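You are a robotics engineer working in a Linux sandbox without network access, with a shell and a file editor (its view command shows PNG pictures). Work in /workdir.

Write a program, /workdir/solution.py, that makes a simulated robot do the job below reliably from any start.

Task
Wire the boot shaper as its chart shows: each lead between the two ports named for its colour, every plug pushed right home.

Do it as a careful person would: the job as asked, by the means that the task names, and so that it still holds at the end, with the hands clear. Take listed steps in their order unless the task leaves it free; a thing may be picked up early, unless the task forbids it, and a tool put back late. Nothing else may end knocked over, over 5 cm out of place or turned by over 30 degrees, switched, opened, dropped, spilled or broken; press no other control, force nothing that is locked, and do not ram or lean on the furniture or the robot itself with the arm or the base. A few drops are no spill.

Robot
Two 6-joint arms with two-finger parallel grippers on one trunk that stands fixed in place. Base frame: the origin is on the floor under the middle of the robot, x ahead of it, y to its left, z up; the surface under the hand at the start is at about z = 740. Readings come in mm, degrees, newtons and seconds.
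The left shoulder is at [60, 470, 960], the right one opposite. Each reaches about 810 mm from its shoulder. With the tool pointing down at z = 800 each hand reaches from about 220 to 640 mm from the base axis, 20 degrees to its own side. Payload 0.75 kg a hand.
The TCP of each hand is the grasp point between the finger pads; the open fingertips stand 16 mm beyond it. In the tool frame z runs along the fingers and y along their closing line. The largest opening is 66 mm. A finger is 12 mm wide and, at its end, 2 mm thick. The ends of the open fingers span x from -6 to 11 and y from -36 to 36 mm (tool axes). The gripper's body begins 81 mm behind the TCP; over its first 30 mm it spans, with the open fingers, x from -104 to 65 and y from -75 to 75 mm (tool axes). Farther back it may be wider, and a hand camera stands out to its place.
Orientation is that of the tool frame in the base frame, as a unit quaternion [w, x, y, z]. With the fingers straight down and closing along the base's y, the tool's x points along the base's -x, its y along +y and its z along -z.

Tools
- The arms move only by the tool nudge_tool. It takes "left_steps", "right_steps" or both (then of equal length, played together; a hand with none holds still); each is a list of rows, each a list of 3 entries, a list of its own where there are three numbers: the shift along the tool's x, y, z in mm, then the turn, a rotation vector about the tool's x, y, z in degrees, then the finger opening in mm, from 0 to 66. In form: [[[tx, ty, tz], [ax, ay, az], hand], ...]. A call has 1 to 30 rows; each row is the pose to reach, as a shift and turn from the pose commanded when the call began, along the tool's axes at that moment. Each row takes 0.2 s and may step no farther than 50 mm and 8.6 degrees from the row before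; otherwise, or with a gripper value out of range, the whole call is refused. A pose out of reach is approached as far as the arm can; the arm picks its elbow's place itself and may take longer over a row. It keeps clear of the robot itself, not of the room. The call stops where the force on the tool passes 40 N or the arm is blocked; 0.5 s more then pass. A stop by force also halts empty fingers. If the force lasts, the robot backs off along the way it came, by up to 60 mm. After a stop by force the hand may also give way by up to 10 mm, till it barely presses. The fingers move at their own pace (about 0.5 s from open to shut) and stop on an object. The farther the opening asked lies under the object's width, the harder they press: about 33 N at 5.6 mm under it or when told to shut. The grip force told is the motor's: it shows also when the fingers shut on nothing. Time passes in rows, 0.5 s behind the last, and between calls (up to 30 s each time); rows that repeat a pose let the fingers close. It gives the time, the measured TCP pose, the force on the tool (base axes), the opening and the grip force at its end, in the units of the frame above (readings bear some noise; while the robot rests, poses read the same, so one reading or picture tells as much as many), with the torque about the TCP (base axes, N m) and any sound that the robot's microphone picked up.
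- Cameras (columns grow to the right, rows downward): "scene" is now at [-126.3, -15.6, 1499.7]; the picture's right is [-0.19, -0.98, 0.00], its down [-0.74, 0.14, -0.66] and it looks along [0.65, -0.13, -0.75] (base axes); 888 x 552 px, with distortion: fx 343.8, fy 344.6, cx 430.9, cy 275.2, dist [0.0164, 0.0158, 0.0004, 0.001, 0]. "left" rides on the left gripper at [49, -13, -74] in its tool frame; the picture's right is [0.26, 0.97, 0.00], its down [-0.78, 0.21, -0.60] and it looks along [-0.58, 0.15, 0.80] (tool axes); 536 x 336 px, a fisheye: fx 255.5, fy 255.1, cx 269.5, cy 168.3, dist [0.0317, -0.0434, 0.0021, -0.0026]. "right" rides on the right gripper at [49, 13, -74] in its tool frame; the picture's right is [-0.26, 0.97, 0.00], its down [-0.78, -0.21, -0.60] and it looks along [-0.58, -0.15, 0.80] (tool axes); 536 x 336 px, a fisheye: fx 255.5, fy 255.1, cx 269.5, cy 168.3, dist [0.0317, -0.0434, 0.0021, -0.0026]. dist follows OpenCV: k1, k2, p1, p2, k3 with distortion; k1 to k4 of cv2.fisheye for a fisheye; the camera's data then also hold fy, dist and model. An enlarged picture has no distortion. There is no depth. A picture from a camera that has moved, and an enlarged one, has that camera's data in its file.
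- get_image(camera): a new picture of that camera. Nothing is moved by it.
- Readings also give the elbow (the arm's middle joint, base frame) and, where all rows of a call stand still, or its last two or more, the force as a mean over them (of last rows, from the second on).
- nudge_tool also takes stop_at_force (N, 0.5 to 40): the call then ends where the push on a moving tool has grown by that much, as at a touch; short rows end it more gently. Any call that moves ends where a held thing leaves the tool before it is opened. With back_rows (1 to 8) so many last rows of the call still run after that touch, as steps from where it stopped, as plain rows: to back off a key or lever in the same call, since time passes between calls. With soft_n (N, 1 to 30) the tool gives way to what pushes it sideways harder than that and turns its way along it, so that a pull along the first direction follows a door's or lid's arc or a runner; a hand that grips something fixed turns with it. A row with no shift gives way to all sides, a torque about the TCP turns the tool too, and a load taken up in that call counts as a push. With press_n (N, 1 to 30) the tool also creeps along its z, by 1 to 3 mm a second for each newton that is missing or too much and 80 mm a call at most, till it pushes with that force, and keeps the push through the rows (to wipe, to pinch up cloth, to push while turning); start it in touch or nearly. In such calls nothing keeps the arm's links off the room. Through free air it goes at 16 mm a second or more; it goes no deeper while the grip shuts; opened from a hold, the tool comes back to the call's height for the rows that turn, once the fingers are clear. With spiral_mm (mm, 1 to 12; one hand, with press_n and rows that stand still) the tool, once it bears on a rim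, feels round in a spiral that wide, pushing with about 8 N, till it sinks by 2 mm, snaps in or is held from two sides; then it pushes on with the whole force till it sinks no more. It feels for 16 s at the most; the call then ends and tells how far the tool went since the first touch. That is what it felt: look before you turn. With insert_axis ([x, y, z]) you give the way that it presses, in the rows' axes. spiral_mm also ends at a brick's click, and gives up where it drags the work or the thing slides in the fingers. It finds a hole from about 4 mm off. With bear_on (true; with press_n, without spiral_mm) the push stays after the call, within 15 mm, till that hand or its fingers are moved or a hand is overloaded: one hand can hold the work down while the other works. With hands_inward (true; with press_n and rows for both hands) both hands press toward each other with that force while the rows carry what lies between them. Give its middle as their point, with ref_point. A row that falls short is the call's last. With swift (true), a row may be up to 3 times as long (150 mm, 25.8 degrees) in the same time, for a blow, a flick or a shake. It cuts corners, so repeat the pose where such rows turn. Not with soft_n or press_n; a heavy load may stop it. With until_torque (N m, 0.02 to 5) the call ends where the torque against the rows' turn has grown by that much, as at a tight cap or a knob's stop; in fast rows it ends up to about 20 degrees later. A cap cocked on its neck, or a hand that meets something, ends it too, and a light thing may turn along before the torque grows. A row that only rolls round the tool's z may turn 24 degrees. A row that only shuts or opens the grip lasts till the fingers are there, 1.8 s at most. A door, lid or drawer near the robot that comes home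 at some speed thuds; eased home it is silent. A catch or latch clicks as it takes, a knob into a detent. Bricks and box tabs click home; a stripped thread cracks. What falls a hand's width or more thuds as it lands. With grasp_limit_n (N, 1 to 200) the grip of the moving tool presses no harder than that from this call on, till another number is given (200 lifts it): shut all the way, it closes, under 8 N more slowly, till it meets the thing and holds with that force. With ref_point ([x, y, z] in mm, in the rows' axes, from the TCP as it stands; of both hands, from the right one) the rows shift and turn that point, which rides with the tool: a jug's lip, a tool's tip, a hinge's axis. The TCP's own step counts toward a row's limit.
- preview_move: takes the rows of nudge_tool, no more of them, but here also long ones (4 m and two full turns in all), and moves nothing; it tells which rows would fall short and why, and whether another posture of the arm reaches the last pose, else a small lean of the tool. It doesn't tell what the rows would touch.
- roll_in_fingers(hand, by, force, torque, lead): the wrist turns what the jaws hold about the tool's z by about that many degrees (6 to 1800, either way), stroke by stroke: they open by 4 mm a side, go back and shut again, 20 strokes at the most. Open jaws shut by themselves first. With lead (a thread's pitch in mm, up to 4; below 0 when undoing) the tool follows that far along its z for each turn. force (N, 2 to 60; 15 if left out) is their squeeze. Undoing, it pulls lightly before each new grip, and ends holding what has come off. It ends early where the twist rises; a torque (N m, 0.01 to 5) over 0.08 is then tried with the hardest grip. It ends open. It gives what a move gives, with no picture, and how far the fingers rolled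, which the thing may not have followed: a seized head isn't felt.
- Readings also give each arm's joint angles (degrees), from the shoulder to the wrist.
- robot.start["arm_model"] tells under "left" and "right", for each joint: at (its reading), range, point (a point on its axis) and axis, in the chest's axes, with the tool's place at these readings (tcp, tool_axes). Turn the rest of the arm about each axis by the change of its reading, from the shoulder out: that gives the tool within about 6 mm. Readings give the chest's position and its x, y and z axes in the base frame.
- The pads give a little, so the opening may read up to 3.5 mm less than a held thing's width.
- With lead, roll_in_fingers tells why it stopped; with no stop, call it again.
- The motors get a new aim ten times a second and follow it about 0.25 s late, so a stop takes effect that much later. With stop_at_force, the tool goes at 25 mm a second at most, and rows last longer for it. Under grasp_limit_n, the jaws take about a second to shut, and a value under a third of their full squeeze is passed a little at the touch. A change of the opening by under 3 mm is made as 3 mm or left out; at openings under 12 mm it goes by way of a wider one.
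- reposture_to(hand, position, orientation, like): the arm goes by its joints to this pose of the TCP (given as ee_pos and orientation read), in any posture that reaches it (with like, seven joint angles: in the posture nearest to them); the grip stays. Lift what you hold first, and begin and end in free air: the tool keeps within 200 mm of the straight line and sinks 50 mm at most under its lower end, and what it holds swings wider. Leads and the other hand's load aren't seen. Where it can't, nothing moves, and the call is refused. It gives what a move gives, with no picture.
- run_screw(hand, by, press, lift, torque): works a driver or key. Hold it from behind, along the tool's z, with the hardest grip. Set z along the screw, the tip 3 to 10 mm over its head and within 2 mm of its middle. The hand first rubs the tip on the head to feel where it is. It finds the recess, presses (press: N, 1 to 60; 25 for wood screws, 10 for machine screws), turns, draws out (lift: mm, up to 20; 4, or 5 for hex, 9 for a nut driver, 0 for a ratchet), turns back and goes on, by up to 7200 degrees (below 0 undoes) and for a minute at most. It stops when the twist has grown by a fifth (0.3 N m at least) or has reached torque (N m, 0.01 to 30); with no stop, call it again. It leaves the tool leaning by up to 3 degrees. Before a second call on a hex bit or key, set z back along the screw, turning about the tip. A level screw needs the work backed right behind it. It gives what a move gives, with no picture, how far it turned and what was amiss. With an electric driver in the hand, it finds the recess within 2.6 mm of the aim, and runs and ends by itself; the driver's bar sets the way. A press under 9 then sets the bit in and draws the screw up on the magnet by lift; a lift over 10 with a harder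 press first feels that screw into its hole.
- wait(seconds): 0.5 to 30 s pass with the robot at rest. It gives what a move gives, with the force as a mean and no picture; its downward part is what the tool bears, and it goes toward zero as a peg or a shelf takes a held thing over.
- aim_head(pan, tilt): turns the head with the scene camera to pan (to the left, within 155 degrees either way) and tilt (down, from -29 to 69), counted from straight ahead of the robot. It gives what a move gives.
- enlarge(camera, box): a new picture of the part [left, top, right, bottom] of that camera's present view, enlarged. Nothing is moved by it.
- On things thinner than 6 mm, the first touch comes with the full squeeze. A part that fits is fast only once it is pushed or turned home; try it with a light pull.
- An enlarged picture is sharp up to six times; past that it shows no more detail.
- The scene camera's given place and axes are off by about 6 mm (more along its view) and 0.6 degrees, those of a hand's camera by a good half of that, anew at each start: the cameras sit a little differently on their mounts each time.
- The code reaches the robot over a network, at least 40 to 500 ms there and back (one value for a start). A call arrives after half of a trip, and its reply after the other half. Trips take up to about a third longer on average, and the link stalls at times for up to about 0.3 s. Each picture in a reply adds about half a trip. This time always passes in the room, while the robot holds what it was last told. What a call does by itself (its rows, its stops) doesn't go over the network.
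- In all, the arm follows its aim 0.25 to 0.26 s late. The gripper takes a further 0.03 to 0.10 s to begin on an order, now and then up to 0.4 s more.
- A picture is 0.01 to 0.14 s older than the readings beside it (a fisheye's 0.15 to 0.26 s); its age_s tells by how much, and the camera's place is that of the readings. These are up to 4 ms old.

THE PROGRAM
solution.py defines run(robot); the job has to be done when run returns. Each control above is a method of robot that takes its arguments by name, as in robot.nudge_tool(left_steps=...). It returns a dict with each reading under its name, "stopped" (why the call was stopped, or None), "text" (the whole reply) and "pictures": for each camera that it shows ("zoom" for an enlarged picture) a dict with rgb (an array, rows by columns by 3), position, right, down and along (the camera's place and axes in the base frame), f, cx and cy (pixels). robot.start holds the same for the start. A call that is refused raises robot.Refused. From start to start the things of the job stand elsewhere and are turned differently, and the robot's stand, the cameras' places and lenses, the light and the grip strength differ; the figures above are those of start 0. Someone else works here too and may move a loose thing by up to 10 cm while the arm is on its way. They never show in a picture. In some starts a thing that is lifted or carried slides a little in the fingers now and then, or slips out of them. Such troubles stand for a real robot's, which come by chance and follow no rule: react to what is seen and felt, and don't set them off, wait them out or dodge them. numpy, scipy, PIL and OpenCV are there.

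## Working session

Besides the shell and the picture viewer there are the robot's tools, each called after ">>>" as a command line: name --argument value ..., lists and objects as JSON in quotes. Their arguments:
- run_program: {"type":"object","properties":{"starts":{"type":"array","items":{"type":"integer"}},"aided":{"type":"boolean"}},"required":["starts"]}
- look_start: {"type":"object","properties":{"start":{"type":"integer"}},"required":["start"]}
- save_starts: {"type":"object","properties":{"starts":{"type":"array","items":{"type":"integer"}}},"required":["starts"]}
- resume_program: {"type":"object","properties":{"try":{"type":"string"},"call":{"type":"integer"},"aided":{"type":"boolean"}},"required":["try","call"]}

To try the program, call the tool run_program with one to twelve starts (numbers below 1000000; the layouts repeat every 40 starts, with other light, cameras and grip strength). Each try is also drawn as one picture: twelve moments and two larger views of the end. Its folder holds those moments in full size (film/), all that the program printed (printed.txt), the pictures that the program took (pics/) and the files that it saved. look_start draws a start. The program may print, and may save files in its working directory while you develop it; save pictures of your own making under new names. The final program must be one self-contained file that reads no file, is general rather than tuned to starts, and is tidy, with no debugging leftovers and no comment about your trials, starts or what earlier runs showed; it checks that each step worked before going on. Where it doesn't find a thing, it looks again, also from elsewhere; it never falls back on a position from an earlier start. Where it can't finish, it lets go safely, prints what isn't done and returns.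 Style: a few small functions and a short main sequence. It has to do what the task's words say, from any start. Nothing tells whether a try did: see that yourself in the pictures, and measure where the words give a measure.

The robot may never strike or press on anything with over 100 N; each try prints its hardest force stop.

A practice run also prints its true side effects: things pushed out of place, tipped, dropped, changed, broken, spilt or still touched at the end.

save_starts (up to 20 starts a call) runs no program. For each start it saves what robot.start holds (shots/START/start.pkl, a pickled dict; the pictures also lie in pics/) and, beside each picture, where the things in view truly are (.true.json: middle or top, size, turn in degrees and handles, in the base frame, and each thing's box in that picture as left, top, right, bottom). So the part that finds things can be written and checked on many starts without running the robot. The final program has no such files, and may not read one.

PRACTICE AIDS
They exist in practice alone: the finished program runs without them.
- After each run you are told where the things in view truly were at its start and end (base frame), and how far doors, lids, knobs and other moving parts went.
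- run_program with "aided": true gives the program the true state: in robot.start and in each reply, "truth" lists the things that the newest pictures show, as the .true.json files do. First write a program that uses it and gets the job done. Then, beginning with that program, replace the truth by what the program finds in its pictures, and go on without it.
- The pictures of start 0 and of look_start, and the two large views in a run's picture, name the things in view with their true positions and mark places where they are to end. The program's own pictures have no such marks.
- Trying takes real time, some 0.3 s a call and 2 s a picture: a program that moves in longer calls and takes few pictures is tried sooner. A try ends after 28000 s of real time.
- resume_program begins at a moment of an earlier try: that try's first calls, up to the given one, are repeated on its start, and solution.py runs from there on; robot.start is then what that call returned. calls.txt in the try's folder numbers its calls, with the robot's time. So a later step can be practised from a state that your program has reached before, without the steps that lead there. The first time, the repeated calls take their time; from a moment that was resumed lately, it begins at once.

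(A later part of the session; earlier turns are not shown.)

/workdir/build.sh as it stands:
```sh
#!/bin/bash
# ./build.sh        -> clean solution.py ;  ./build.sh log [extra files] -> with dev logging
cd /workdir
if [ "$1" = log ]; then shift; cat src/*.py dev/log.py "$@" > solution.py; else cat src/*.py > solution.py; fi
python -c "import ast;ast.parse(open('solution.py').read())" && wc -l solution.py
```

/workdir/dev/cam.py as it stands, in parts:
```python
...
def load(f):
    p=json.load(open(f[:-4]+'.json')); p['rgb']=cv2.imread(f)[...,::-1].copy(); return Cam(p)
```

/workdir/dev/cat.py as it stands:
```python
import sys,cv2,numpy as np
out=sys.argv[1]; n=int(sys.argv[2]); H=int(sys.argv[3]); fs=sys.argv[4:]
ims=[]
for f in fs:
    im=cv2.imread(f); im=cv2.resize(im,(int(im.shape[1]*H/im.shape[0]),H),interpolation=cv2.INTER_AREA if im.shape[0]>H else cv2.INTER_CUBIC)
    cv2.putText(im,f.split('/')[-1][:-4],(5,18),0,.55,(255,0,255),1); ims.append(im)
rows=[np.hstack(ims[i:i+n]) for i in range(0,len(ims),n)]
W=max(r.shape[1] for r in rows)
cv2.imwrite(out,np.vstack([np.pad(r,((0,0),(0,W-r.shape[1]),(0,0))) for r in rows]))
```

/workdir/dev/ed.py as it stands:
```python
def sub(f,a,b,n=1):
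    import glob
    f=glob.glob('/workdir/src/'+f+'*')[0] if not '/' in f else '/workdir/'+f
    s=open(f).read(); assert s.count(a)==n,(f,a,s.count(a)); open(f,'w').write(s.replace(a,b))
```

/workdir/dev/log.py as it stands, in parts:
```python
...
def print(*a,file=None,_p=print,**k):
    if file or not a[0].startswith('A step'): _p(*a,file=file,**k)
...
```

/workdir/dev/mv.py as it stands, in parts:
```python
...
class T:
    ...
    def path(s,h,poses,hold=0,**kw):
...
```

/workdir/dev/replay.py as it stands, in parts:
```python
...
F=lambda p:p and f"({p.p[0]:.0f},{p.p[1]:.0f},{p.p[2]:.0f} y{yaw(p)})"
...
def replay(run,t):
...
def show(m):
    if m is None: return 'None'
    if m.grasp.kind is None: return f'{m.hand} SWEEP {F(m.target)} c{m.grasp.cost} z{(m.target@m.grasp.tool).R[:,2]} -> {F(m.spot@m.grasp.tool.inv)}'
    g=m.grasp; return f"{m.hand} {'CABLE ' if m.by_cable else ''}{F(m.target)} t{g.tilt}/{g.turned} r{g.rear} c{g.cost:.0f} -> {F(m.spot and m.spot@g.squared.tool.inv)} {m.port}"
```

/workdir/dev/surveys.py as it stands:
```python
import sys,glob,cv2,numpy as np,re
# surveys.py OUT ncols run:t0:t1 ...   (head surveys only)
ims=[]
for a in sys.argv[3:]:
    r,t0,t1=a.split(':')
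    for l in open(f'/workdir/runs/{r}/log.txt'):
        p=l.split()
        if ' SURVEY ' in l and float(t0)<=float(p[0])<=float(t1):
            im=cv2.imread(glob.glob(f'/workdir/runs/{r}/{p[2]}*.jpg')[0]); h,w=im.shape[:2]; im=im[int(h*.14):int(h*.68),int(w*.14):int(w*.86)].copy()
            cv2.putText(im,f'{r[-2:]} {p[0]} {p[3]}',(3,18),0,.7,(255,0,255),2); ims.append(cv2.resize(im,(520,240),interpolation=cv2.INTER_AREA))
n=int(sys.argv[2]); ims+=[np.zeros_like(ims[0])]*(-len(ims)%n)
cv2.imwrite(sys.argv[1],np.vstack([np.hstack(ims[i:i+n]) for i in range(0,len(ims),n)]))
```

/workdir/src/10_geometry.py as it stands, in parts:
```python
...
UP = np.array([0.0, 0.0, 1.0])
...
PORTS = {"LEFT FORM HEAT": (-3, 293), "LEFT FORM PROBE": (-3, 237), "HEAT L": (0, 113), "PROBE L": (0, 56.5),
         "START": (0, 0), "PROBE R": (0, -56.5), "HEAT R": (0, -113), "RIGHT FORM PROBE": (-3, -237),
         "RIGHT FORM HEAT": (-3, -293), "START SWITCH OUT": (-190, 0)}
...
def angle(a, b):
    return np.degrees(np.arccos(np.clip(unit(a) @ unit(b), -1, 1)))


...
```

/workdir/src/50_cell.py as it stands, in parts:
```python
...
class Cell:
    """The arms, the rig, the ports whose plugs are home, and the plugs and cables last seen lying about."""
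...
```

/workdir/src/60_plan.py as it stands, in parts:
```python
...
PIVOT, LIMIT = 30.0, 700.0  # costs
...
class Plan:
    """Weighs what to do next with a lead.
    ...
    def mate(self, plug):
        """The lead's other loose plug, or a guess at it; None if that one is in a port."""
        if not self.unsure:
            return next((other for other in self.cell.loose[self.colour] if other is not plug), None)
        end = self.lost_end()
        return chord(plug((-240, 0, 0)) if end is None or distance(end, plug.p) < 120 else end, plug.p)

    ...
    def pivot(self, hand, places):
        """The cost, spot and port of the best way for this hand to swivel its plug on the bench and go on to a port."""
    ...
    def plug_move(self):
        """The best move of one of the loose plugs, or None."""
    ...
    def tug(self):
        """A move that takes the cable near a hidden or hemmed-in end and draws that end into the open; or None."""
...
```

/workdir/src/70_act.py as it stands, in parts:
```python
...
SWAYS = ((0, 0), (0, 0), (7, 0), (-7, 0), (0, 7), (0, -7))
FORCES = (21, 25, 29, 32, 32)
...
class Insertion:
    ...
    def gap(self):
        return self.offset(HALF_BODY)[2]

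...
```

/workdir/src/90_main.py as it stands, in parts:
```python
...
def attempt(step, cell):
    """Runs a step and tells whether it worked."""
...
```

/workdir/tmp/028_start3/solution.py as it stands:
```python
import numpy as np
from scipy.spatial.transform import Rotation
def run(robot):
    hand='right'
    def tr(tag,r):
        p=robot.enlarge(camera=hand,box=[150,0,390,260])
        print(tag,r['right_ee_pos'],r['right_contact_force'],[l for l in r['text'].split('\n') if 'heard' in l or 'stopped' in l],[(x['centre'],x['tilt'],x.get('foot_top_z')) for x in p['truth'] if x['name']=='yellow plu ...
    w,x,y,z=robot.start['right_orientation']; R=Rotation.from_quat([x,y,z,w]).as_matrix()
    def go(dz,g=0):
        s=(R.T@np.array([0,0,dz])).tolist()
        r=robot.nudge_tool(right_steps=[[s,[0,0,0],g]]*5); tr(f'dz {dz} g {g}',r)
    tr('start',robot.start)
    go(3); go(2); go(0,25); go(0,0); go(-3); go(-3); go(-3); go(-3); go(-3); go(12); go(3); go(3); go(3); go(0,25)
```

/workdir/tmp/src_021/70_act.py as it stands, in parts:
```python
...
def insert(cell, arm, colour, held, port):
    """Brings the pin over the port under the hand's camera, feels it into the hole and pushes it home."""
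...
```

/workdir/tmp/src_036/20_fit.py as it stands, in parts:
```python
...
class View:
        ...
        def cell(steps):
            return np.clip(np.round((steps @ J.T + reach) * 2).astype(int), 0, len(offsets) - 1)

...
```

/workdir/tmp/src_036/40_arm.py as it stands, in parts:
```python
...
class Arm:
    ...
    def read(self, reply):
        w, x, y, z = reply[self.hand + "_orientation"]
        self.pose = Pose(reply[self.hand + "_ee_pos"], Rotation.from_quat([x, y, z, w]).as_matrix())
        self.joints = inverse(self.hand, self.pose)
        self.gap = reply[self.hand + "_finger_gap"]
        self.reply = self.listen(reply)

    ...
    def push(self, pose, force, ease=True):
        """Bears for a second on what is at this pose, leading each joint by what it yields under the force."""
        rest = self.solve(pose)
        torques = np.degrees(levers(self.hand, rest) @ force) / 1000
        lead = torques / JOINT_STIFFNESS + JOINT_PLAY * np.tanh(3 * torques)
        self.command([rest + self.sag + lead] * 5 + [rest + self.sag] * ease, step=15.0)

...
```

```bash
cd /workdir && cat dev/t67.py dev/replay.py dev/t63.py; ls runs | tr '\n' ' ' | cut -c1-3000
```

```text
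# offline: new plans against logged ones
exec(open('/workdir/dev/replay.py').read())
exec(open('/workdir/src/90_main.py').read())
from multiprocessing import Pool
R=[s for run in pickle.load(open('tmp/states.pkl','rb')) for s in run]
def job(s):
    c,col=replay(s['run'],s['t']); c.filled={k:None for k in c.filled}; c.tries[col]+=1
    t=time.time(); p=Plan(c,col); m=p.plug_move() or p.tug()
    return s,m and (m.hand,m.by_cable,m.port,m.spot is not None),show(m),time.time()-t,p.unsure,c.anchor(col) is not None
if __name__=='__main__':
    S=[s for s in R if s['plan'] and s['survey'].split('|')[0].count('(') and s['run'][:3] in sys.argv[1:] and not any(p in s['filled'] for p in CHART[s['col']])]
    out=Pool(2).map(job,S,1); pickle.dump(out,open('tmp/plans.pkl','wb'))
    kind=lambda pl:'T' if 'CABLE' in pl else 'R' if not re.search(r'[A-Z]{4}',pl[5:]) else 'P' if pl.count('(')>1 else 'D'
    new=lambda k:'-' if not k else 'T' if k[1] else 'R' if not k[2] else 'P' if k[3] else 'D'
    print(len(out),Counter((kind(s['plan'])+new(k),u) for s,k,_,_,u,_ in out),'max t',max(o[3] for o in out))
    for s,k,txt,t,u,a in out:
        if u or (kind(s['plan'])=='R')!=(new(k)=='R'): print(s['run'][:3]+'/'+s['run'][9:],int(s['t']),s['col'][:3],'rig',s['rig'][:2].astype(int),'U'*u,kind(s['plan']),'=>',re.sub(r',74\d| None| r3','',txt))
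# replay(run, t): Cell as at the survey of that time
exec(open('/workdir/dev/viz.py').read())
import re,sys,time
yaw=lambda p:int(np.degrees(np.arctan2(p.R[1,0],p.R[0,0])))
F=lambda p:p and f"({p.p[0]:.0f},{p.p[1]:.0f},{p.p[2]:.0f} y{yaw(p)})"
class Rb: pass
def replay(run,t):
    d='/workdir/runs/'+run; st=min(glob.glob(d+'/state_*'),key=lambda f:abs(float(f.split('_')[-1][:-4])-t)); t=float(st.split('_')[-1][:-4])
    line=next(l for l in open(d+'/log.txt') if ' SURVEY ' in l and float(l.split()[0])>=t-.05); p=line.split()
    rb=Rb(); rb.start=pickle.load(open('/workdir/shots/0/start.pkl','rb')); c=Cell(rb)
    c.filled,c.tries,c.shift,c.shifts,rig,_=pickle.load(open(st,'rb'))[:6]; c.rig=Pose(*rig); c.tries=Counter(c.tries)
    if c.shifts: c.rig=c.rig.shifted(np.median(c.shifts,0)*(1,1,0)-c.shift)
    c.view=loadr(f'{d}/{p[2]}')[0]; col=p[3]
    c.loose={k:c.candidates(c.view,k)[:len(c.open_ports(k))] for k in CHART}; c.cables=c.trace(c.view,c.bench(BENCH+2))
    c.loose[col]=[Pose((x,y,z),about(2,a)) for x,y,z,a in (map(float,m) for m in re.findall(r'\((-?\d+),(-?\d+),(\d+) y(-?\d+)',line))]
    return c,col
def show(m):
    if m is None: return 'None'
    if m.grasp.kind is None: return f'{m.hand} SWEEP {F(m.target)} c{m.grasp.cost} z{(m.target@m.grasp.tool).R[:,2]} -> {F(m.spot@m.grasp.tool.inv)}'
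    g=m.grasp; return f"{m.hand} {'CABLE ' if m.by_cable else ''}{F(m.target)} t{g.tilt}/{g.turned} r{g.rear} c{g.cost:.0f} -> {F(m.spot and m.spot@g.squared.tool.inv)} {m.port}"
exec(open('/workdir/dev/replay.py').read())
rows=[]
rb=Rb(); rb.start=pickle.load(open('/workdir/shots/0/start.pkl','rb')); c=Cell(rb)
for d in sorted(glob.glob('runs/02[79]_*')+glob.glob('runs/03[026]_*')):
    st=glob.glob(d+'/state_*')
    if not st: continue
    rig=pickle.load(open(max(st,key=lambda f:float(f.split('_')[-1][:-4])),'rb'))[4][0]
    c.rig=Pose((round((rig[0]-482)/50)*50+482,round(rig[1]/50)*50,740)); n={}
    tr=lambda s:[np.array(eval(x),float) for x in re.findall(r'(\[\d+, -?\d+, \d+\])t',s)]
    for l in open(d+'/log.txt'):
        if ' SURVEY ' in l: col=l.split()[3]; before=tr(l.split('| true')[1]); seen=l.split('|')[0].count('(')
        if ' SEARCH ' in l: seen=l.split('|')[0].count('(')
        if ' PLAN ' in l: pl=[np.array(list(map(float,m))) for m in re.findall(r'\((-?\d+),(-?\d+),(\d+)',l)]; hand=l.split()[2]
        m=re.search(r'INSERTED ([A-Z ]+?) (True|False)',l)
        if m:
            n[col]=n.get(col,0)+1
            if n[col]==1 and len(before)==2:
                port=c.port(m.group(1)).p; mate=max(before,key=lambda p:distance(p,pl[0])); aft=[p for p in tr(l) if distance(p,port)>10]
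                rows.append(dict(run=d[5:8]+'/'+d.split('start')[1],col=col,port=m.group(1),seen=seen,rig=c.rig.p,plug=pl[0],spot=pl[1] if len(pl)>1 else None,mate=mate,after=aft[0] if aft else None,pp=port,room0=c.room(mate),room1=c.room(aft[0]) if aft else None))
pickle.dump(rows,open('tmp/first.pkl','wb'))
print(len(rows),'first insertions; unseen after',sum(r['after'] is None for r in rows))
I=lambda p,r:None if p is None else tuple(int(x) for x in (p-r['rig'])[:2])
for r in rows:
    if r['after'] is None or r['room1']<22:
        print(r['run'],r['col'][:3],r['port'].replace('FORM','F').replace('RIGHT','R').replace('LEFT','L'),'seen',r['seen'],'plug',I(r['plug'],r),'spot',I(r['spot'],r),'mate',I(r['mate'],r),'r%.0f'%r['room0'],'d%.0f'%distance(r['mate'],r['pp']),'->',I(r['after'],r),r['after'] is not None and 'z%d r%.0f'%(r['after'][2],r['room1']))
002_start1 004_start0 005_start0 005_start1 006_start0 007_start0 008_start0 009_start0 010_start1 010_start22 010_start7 011_start0 012_start0 013_start0 014_start0 014_start22 014_start3 015_start22 016_start22 017_start22 018_start0 018_start12 018_start22 018_start7 019_start0 019_start18 019_start31 019_start5 019_start7 020_start0 021_start18 021_start31 021_start5 021_start7 022_start7 023_start0 023_start12 023_start18 023_start22 023_start31 023_start36 023_start5 023_start7 024_start0 024_start31 025_start0 025_start12 025_start18 025_start22 025_start31 025_start36 025_start5 025_start9 026_start12 026_start31 027_start1 027_start10 027_start12 027_start18 027_start2 027_start22 027_start3 027_start31 027_start4 027_start6 027_start8 027_start9 029_start1 029_start3 030_start11 030_start13 030_start14 030_start15 030_start16 030_start17 030_start19 030_start20 030_start21 030_start23 030_start24 030_start25 031_start0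 031_start1 031_start2 031_start3 031_start5 031_start7 032_start26 032_start27 032_start28 032_start29 032_start30 032_start32 032_start33 032_start34 032_start35 032_start37 032_start38 032_start39 033_start26 033_start33 033_start34 033_start37 033_start44 033_start46 033_start48 033_start49 033_start52 033_start58 033_start62 033_start71 034_start66 034_start73 035_start66 035_start73 036_start34 036_start37 036_start44 036_start46 036_start48 036_start49 036_start52 036_start58 036_start62 036_start66 036_start71 036_start73 037_start34 037_start48 037_start52 038_start13 038_start46 038_start7 
```

```bash
cd /workdir && cat > dev/t68.py <<'EOF'
exec(open('/workdir/dev/replay.py').read())
rows=pickle.load(open('tmp/first.pkl','rb'))
bins={}
for r in rows:
    if r['spot'] is None: k='direct'; sw=0
    else:
        sw=angle((r['spot']-r['mate'])*(1,1,0),(r['plug']-r['mate'])*(1,1,0)); k='%3d'%(sw//25*25)
    bad=r['after'] is None or r['room1']<15
    bins.setdefault(k,[]).append(bad)
    I=lambda p:None if p is None else tuple(int(x) for x in (p-r['rig'])[:2])
    if bad: print(r['run'],r['col'][:3],r['port'][:9],'sw%d'%sw,'seen',r['seen'],'plug',I(r['plug']),'spot',I(r['spot']),'mate',I(r['mate']),'->',I(r['after']),r['room1'] and int(r['room1']))
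for k in sorted(bins): print(k,len(bins[k]),sum(bins[k]))
EOF
python dev/t68.py
```

```text
027/1 gre LEFT FORM sw23 seen 2 plug (-108, 198) spot (-216, 269) mate (-99, 41) -> (23, 112) 14
027/12 yel RIGHT FOR sw0 seen 2 plug (-197, -430) spot None mate (-227, -177) -> None None
027/4 blu HEAT R sw0 seen 2 plug (-87, -28) spot None mate (-52, -314) -> (-51, -312) 10
029/1 red HEAT L sw12 seen 2 plug (-143, 457) spot (-250, 523) mate (-59, 189) -> (-48, 155) 11
030/11 red HEAT L sw40 seen 2 plug (-30, 483) spot (-261, 529) mate (-96, 205) -> (-47, 200) 6
030/19 bla START sw0 seen 2 plug (-226, 374) spot None mate (-228, 143) -> None None
032/35 blu HEAT R sw7 seen 2 plug (-106, -418) spot (-190, -543) mate (-51, -142) -> (-39, -150) 5
032/39 red HEAT L sw35 seen 2 plug (-34, 470) spot (-240, 530) mate (-80, 203) -> (-20, 154) 9
036/37 yel RIGHT FOR sw0 seen 2 plug (-198, -314) spot None mate (-224, -86) -> None None
036/44 blu HEAT R sw0 seen 2 plug (-87, -31) spot None mate (-52, -314) -> (-51, -312) 10
036/52 yel RIGHT FOR sw0 seen 2 plug (-186, -382) spot None mate (-249, -137) -> None None
036/62 gre PROBE L sw0 seen 2 plug (-115, -454) spot None mate (-81, -174) -> (-42, -70) 5
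036/73 bla START sw0 seen 1 plug (-181, 369) spot None mate (33, 335) -> (-4, 262) 11
  0 46 3
 25 15 2
 50 1 0
125 1 0
direct 171 8
```

```bash
cd /workdir && python - <<'EOF'
import sys; sys.path.insert(0,'dev')
from ed import sub
sub('60','''        best = (LIMIT, None)
        for hand in {hand for hand, _ in self.stances}:
            onward, port = self.onward(hand, mate)
            ways = {"insertable": (onward, None, port), "pivotable": self.pivot(hand, places)}
''','''        best = (LIMIT, None)
        places = [place for place in places if not mate or angle(place[1].R[:, 0], plug.p - mate.p) < 55]
        for hand in {hand for hand, _ in self.stances}:
            onward, port = self.onward(hand, mate)
            ways = {"insertable": (onward, None, port), "pivotable": self.pivot(hand, places)}
''')
sub('60','''        """The best move that ends with this plug in a port."""''','''        """The best move that ends with this plug in a port. It may not swing a loose lead far round on the way."""''')
sub('70','''        for force in (12, *FORCES):
            if self.gap() < 0.6 * self.pin:
                self.arm.push(self.arm.pose, force * UP, ease=False)
''','''        for force, sway in zip((12, 21, 25, *[29] * 15), SWAYS * 3):
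            if self.gap() < 0.6 * self.pin:
                self.arm.push(self.arm.pose, np.r_[sway, force], ease=False)
''')
EOF
for r in 036_start48 037_start48 036_start52 036_start34; do echo == $r; grep -E "SURVEY|PLAN|INSERTED|TROUBLE" runs/$r/log.txt | cut -c1-170 | head -14; done
```

```text
== 036_start48
  12.7 SURVEY v003 red (392,461,748 y102 p0) (465,198,748 y-78 p0) | true [410, 464, 747]t90 [486, 178, 747]t90
  12.7 PLAN left  (392,461,748 y102 p0) t72/0 c0 -> (277,-167,748 y-102 p10) HEAT L
 120.3 INSERTED HEAT L True true [531, 212, 789]t1 [499, 267, 750]t76
 130.0 SURVEY v022 green (378,-130,746 y108 p0) (456,-391,746 y-72 p0) | true [375, -126, 746]t90 [452, -395, 746]t90
 130.0 PLAN right  (456,-391,746 y-72 p0) t55/0 c0 -> (424,87,746 y78 p0) 
 190.8 SURVEY v025 green (437,83,746 y108 p0) (522,-88,746 y6 p0) | true [520, -88, 752]t67 [434, 87, 748]t79
 190.8 PLAN left  (437,83,746 y108 p0) t90/0 c0 -> (270,239,747 y173 p10) PROBE L
 280.9 INSERTED PROBE L True true [440, -26, 750]t69 [531, 156, 797]t3
 290.3 SURVEY v040 green  | true [440, -26, 750]t69 [532, 156, 797]t1
 321.8 PLAN left  (408,-35,746 y-90 p0) t55/0 c13 ->  LEFT FORM PROBE
 334.8 TROUBLE Trouble('it is not where it was seen')
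 347.4 SURVEY v046 green  | true [440, -26, 750]t69 [532, 156, 797]t1
 347.4 PLAN left CABLE (464,6,746 y79 p0) t90/180 c22 -> (448,248,748 y79 p-0) 
 396.2 SURVEY v049 green (375,171,746 y-126 p0) | true [372, 174, 750]t70 [532, 156, 797]t1
== 037_start48
  12.8 SURVEY v003 red (393,461,748 y102 p0) (465,198,748 y-78 p0) | true [410, 464, 747]t90 [486, 178, 747]t90
  12.8 PLAN left  (393,461,748 y102 p0) t72/0 c0 -> (277,-167,748 y-102 p10) HEAT L
 113.6 INSERTED HEAT L True true [532, 212, 789]t1 [513, 275, 753]t72
 122.8 TROUBLE IndexError('list index out of range')
== 036_start52
  12.8 SURVEY v003 red (439,511,748 y66 p0) (360,247,748 y-108 p0) | true [440, 531, 747]t90 [355, 248, 747]t90
  12.8 PLAN left  (439,511,748 y66 p0) t72/0 c0 -> (292,623,748 y100 p10) HEAT L
  94.2 INSERTED HEAT L True true [482, 212, 789]t1 [323, 209, 747]t90
 103.9 SURVEY v014 green (314,-206,746 y-114 p0) (428,44,746 y66 p0) | true [429, 43, 746]t90 [313, -212, 746]t90
 103.9 PLAN left  (428,44,746 y66 p0) t55/0 c26 ->  PROBE L
 175.8 INSERTED PROBE L True true [482, 156, 797]t1 [396, 15, 746]t90
 183.9 SURVEY v025 green (397,21,746 y-132 p0) | true [482, 156, 797]t1 [396, 15, 746]t90
 183.9 PLAN left  (397,21,746 y-132 p0) t90/0 c0 -> (336,305,747 y106 p10) LEFT FORM PROBE
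 268.5 INSERTED LEFT FORM PROBE True true [482, 156, 797]t1 [479, 334, 797]t1
 276.0 SURVEY v038 red (334,221,748 y180 p0) | true [482, 212, 789]t0 [324, 216, 747]t90
 276.0 PLAN left  (334,221,748 y180 p0) t90/0 c0 -> (314,275,748 y-109 p10) LEFT FORM HEAT
 354.1 INSERTED LEFT FORM HEAT True true [482, 212, 789]t0 [479, 390, 789]t0
 364.3 SURVEY v050 blue (366,135,748 y-114 p0) | true [516, 283, 769]t34 [361, 122, 748]t81
 364.3 PLAN left  (366,135,748 y-114 p0) t55/0 c13 ->  HEAT R
== 036_start34
  12.4 SURVEY v003 blue (522,-488,748 y-60 p0) (422,-233,748 y108 p0) | true [420, -234, 747]t90 [530, -509, 747]t90
  12.4 PLAN right  (522,-488,748 y-60 p0) t55/0 c0 ->  HEAT R
  78.6 INSERTED HEAT R True true [387, -190, 747]t90 [532, -162, 789]t0
  87.7 SURVEY v015 yellow (318,-570,746 y-96 p0) (351,-295,746 y78 p0) | true [350, -292, 746]t89 [319, -570, 746]t90
  87.7 PLAN right  (318,-570,746 y-96 p0) t55/0 c0 ->  RIGHT FORM PROBE
 157.7 INSERTED RIGHT FORM PROBE True true [383, -254, 748]t79 [528, -284, 797]t2
 166.9 SURVEY v029 blue (397,-185,748 y-144 p0) | true [387, -190, 747]t90 [532, -162, 789]t0
 166.9 PLAN right  (397,-185,748 y-144 p0) t72/0 c0 -> (318,-268,748 y-139 p10) RIGHT FORM HEAT
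 259.1 INSERTED RIGHT FORM HEAT True true [529, -340, 789]t1 [532, -162, 789]t0
 268.6 SURVEY v045 yellow (389,-252,746 y-168 p0) | true [383, -254, 749]t78 [529, -284, 797]t1
 268.6 PLAN right  (389,-252,746 y-168 p0) t72/0 c0 -> (317,-328,747 y-139 p10) PROBE R
 339.7 INSERTED PROBE R True true [533, -106, 797]t2 [529, -284, 797]t0
 349.0 SURVEY v055 red (456,375,748 y84 p0) (442,95,748 y-90 p0) | true [452, 378, 747]t90 [439, 82, 747]t90
 349.0 PLAN left  (456,375,748 y84 p0) t72/0 c0 -> (295,483,748 y111 p10) HEAT L
```

```bash
cd /workdir && cat > dev/t69.py <<'EOF'
exec(open('/workdir/dev/replay.py').read())
for a in sys.argv[1:]:
    run,t=a.split(':'); c,col=replay(run,float(t)); c.filled={k:None for k in c.filled}; c.tries[col]+=1
    p=Plan(c,col); print(a,col,[F(x) for x in c.loose[col]],'rig',c.rig.p.astype(int),'=>',show(p.plug_move() or p.tug()))
EOF
python dev/t69.py 036_start48:12.7 037_start48:12.8; python dev/surveys.py tmp/o.png 2 037_start48:0:130 036_start48:100:135 
```

```text
036_start48:12.7 red ['(392,461,748 y102)', '(465,198,748 y-78)'] rig [518 112 740] => left (465,198,748 y-78) t90/180 r23 c75 -> (343,253,748 y-103) None
037_start48:12.8 red ['(393,461,748 y102)', '(465,198,748 y-78)'] rig [518 113 740] => left (465,198,748 y-78) t90/180 r23 c75 -> (343,253,748 y-103) None
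```

```bash
cd /workdir && ls runs/036_start34/film | head -20; grep -nE "PLAN|TROUBLE|stopped" runs/036_start34/log.txt | sed -n '14,40p' | cut -c1-200
```

```text
00_0s.png
01_30s.png
02_71s.png
03_111s.png
04_165s.png
05_240s.png
06_333s.png
07_466s.png
08_642s.png
09_751s.png
10_886s.png
11_1006s.png
268: 828.5 TROUBLE Trouble('it is not where it was seen')
275: 855.5 PLAN left CABLE (517,119,746 y-150 p-0) t90/0 c64 -> (365,106,748 y-120 p0) 
282: 878.6      ! stopped in row 3 (left hand): the held thing left the tool
284: 878.6 TROUBLE Trouble('the fingers closed to 23.0 mm')
291: 907.6 PLAN left CABLE (486,131,746 y-143 p-0) t90/0 c26 -> (353,116,746 y-113 p0) 
297: 932.0      ! stopped in row 11 (left hand): F passed its limit at 40 N 
301: 935.7 TROUBLE Trouble('the left arm was held up')
302: 937.4      ! stopped in row 4 (left hand): F passed its limit at 40 N 
303: 937.4 TROUBLE survey Trouble('the left arm was held up')
304: 939.1      ! stopped in row 3 (left hand): F passed its limit at 40 N 
305: 939.1 TROUBLE survey Trouble('the left arm was held up')
306: 940.8      ! stopped in row 4 (left hand): F passed its limit at 40 N 
307: 940.8 TROUBLE survey Trouble('the left arm was held up')
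308: 942.6      ! stopped in row 4 (left hand): F passed its limit at 40 N 
309: 942.6 TROUBLE survey Trouble('the left arm was held up')
310: 944.3      ! stopped in row 4 (left hand): F passed its limit at 40 N 
311: 944.3 TROUBLE survey Trouble('the left arm was held up')
312: 946.0      ! stopped in row 4 (left hand): F passed its limit at 40 N 
313: 946.0 TROUBLE survey Trouble('the left arm was held up')
314: 947.7      ! stopped in row 4 (left hand): F passed its limit at 40 N 
315: 947.7 TROUBLE survey Trouble('the left arm was held up')
316: 949.4      ! stopped in row 4 (left hand): F passed its limit at 40 N 
317: 949.4 TROUBLE survey Trouble('the left arm was held up')
318: 951.5      ! stopped in row 4 (left hand): F passed its limit at 40 N 
319: 951.5 TROUBLE survey Trouble('the left arm was held up')
320: 953.7      ! stopped in row 4 (left hand): F passed its limit at 40 N 
321: 953.7 TROUBLE survey Trouble('the left arm was held up')
```

```bash
cd /workdir && python dev/cat.py tmp/o.png 2 500 runs/036_start34/film/10_886s.png runs/036_start34/film/11_1006s.png && sed -n '291,301p' runs/036_start34/log.txt | cut -c1-200
```

```text
 907.6 PLAN left CABLE (486,131,746 y-143 p-0) t90/0 c26 -> (353,116,746 y-113 p0) 
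 916.8    cable v127 (485,131,746 y-129 p-0) guess (486,131,746 y-143 p-0)
 916.8    adjusted c13
 919.1    cable v128 (479,129,746 y-125 p-0) guess (485,131,746 y-129 p-0)
 925.5     down [481.2 132.7 758.4] err [-0.2 -1.2 -0.1] F [-14.9, 12.1, 4.6] dt 4.2 g 29.8
 927.1      grip 0 200 -> 0.2 33.3 [482.  132.  759.6]
 932.0      ! stopped in row 11 (left hand): F passed its limit at 40 N 
 932.0   RECOVER Trouble('the left arm was held up')
 933.5      grip 25 200 -> 25.5 0.7 [407.9 147.1 844.2]
 935.7      move 5 [405.8 154.3 880.8] err [  2.8   5.6 -18.2] rot [1.6 1.3 0.7] sag [-0.1 -1.7 -0.3  0.  -0.  -0.1] touch
 935.7 TROUBLE Trouble('the left arm was held up')
```

View /workdir/tmp/o.png

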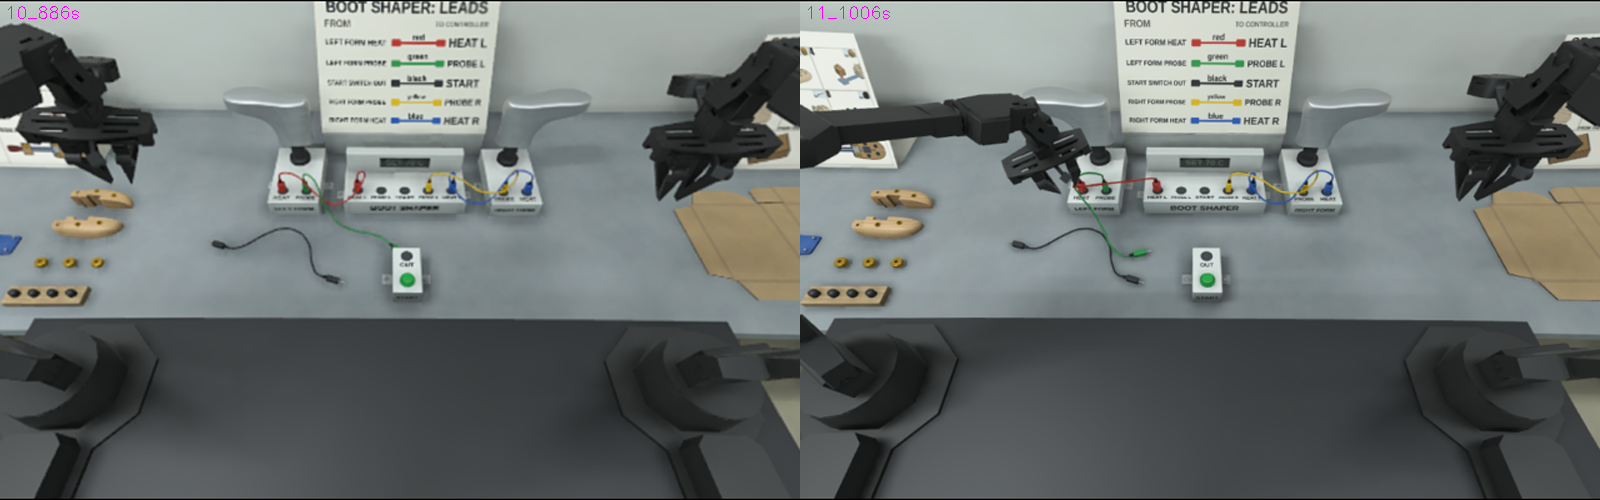

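```bash
cd /workdir && python - <<'EOF'
import sys; sys.path.insert(0,'dev')
from ed import sub
sub('90','''            if attempt(Cell.survey, cell):
                if len(cell.filled) == len(PORTS):
                    break
                attempt(advance, cell)
''','''            if not any(attempt(Cell.survey, cell) for _ in range(4)) or len(cell.filled) == len(PORTS):
                break
            attempt(advance, cell)
''')
EOF
cp -r src tmp/src_039; ./build.sh log
```

```text
1818 solution.py
```

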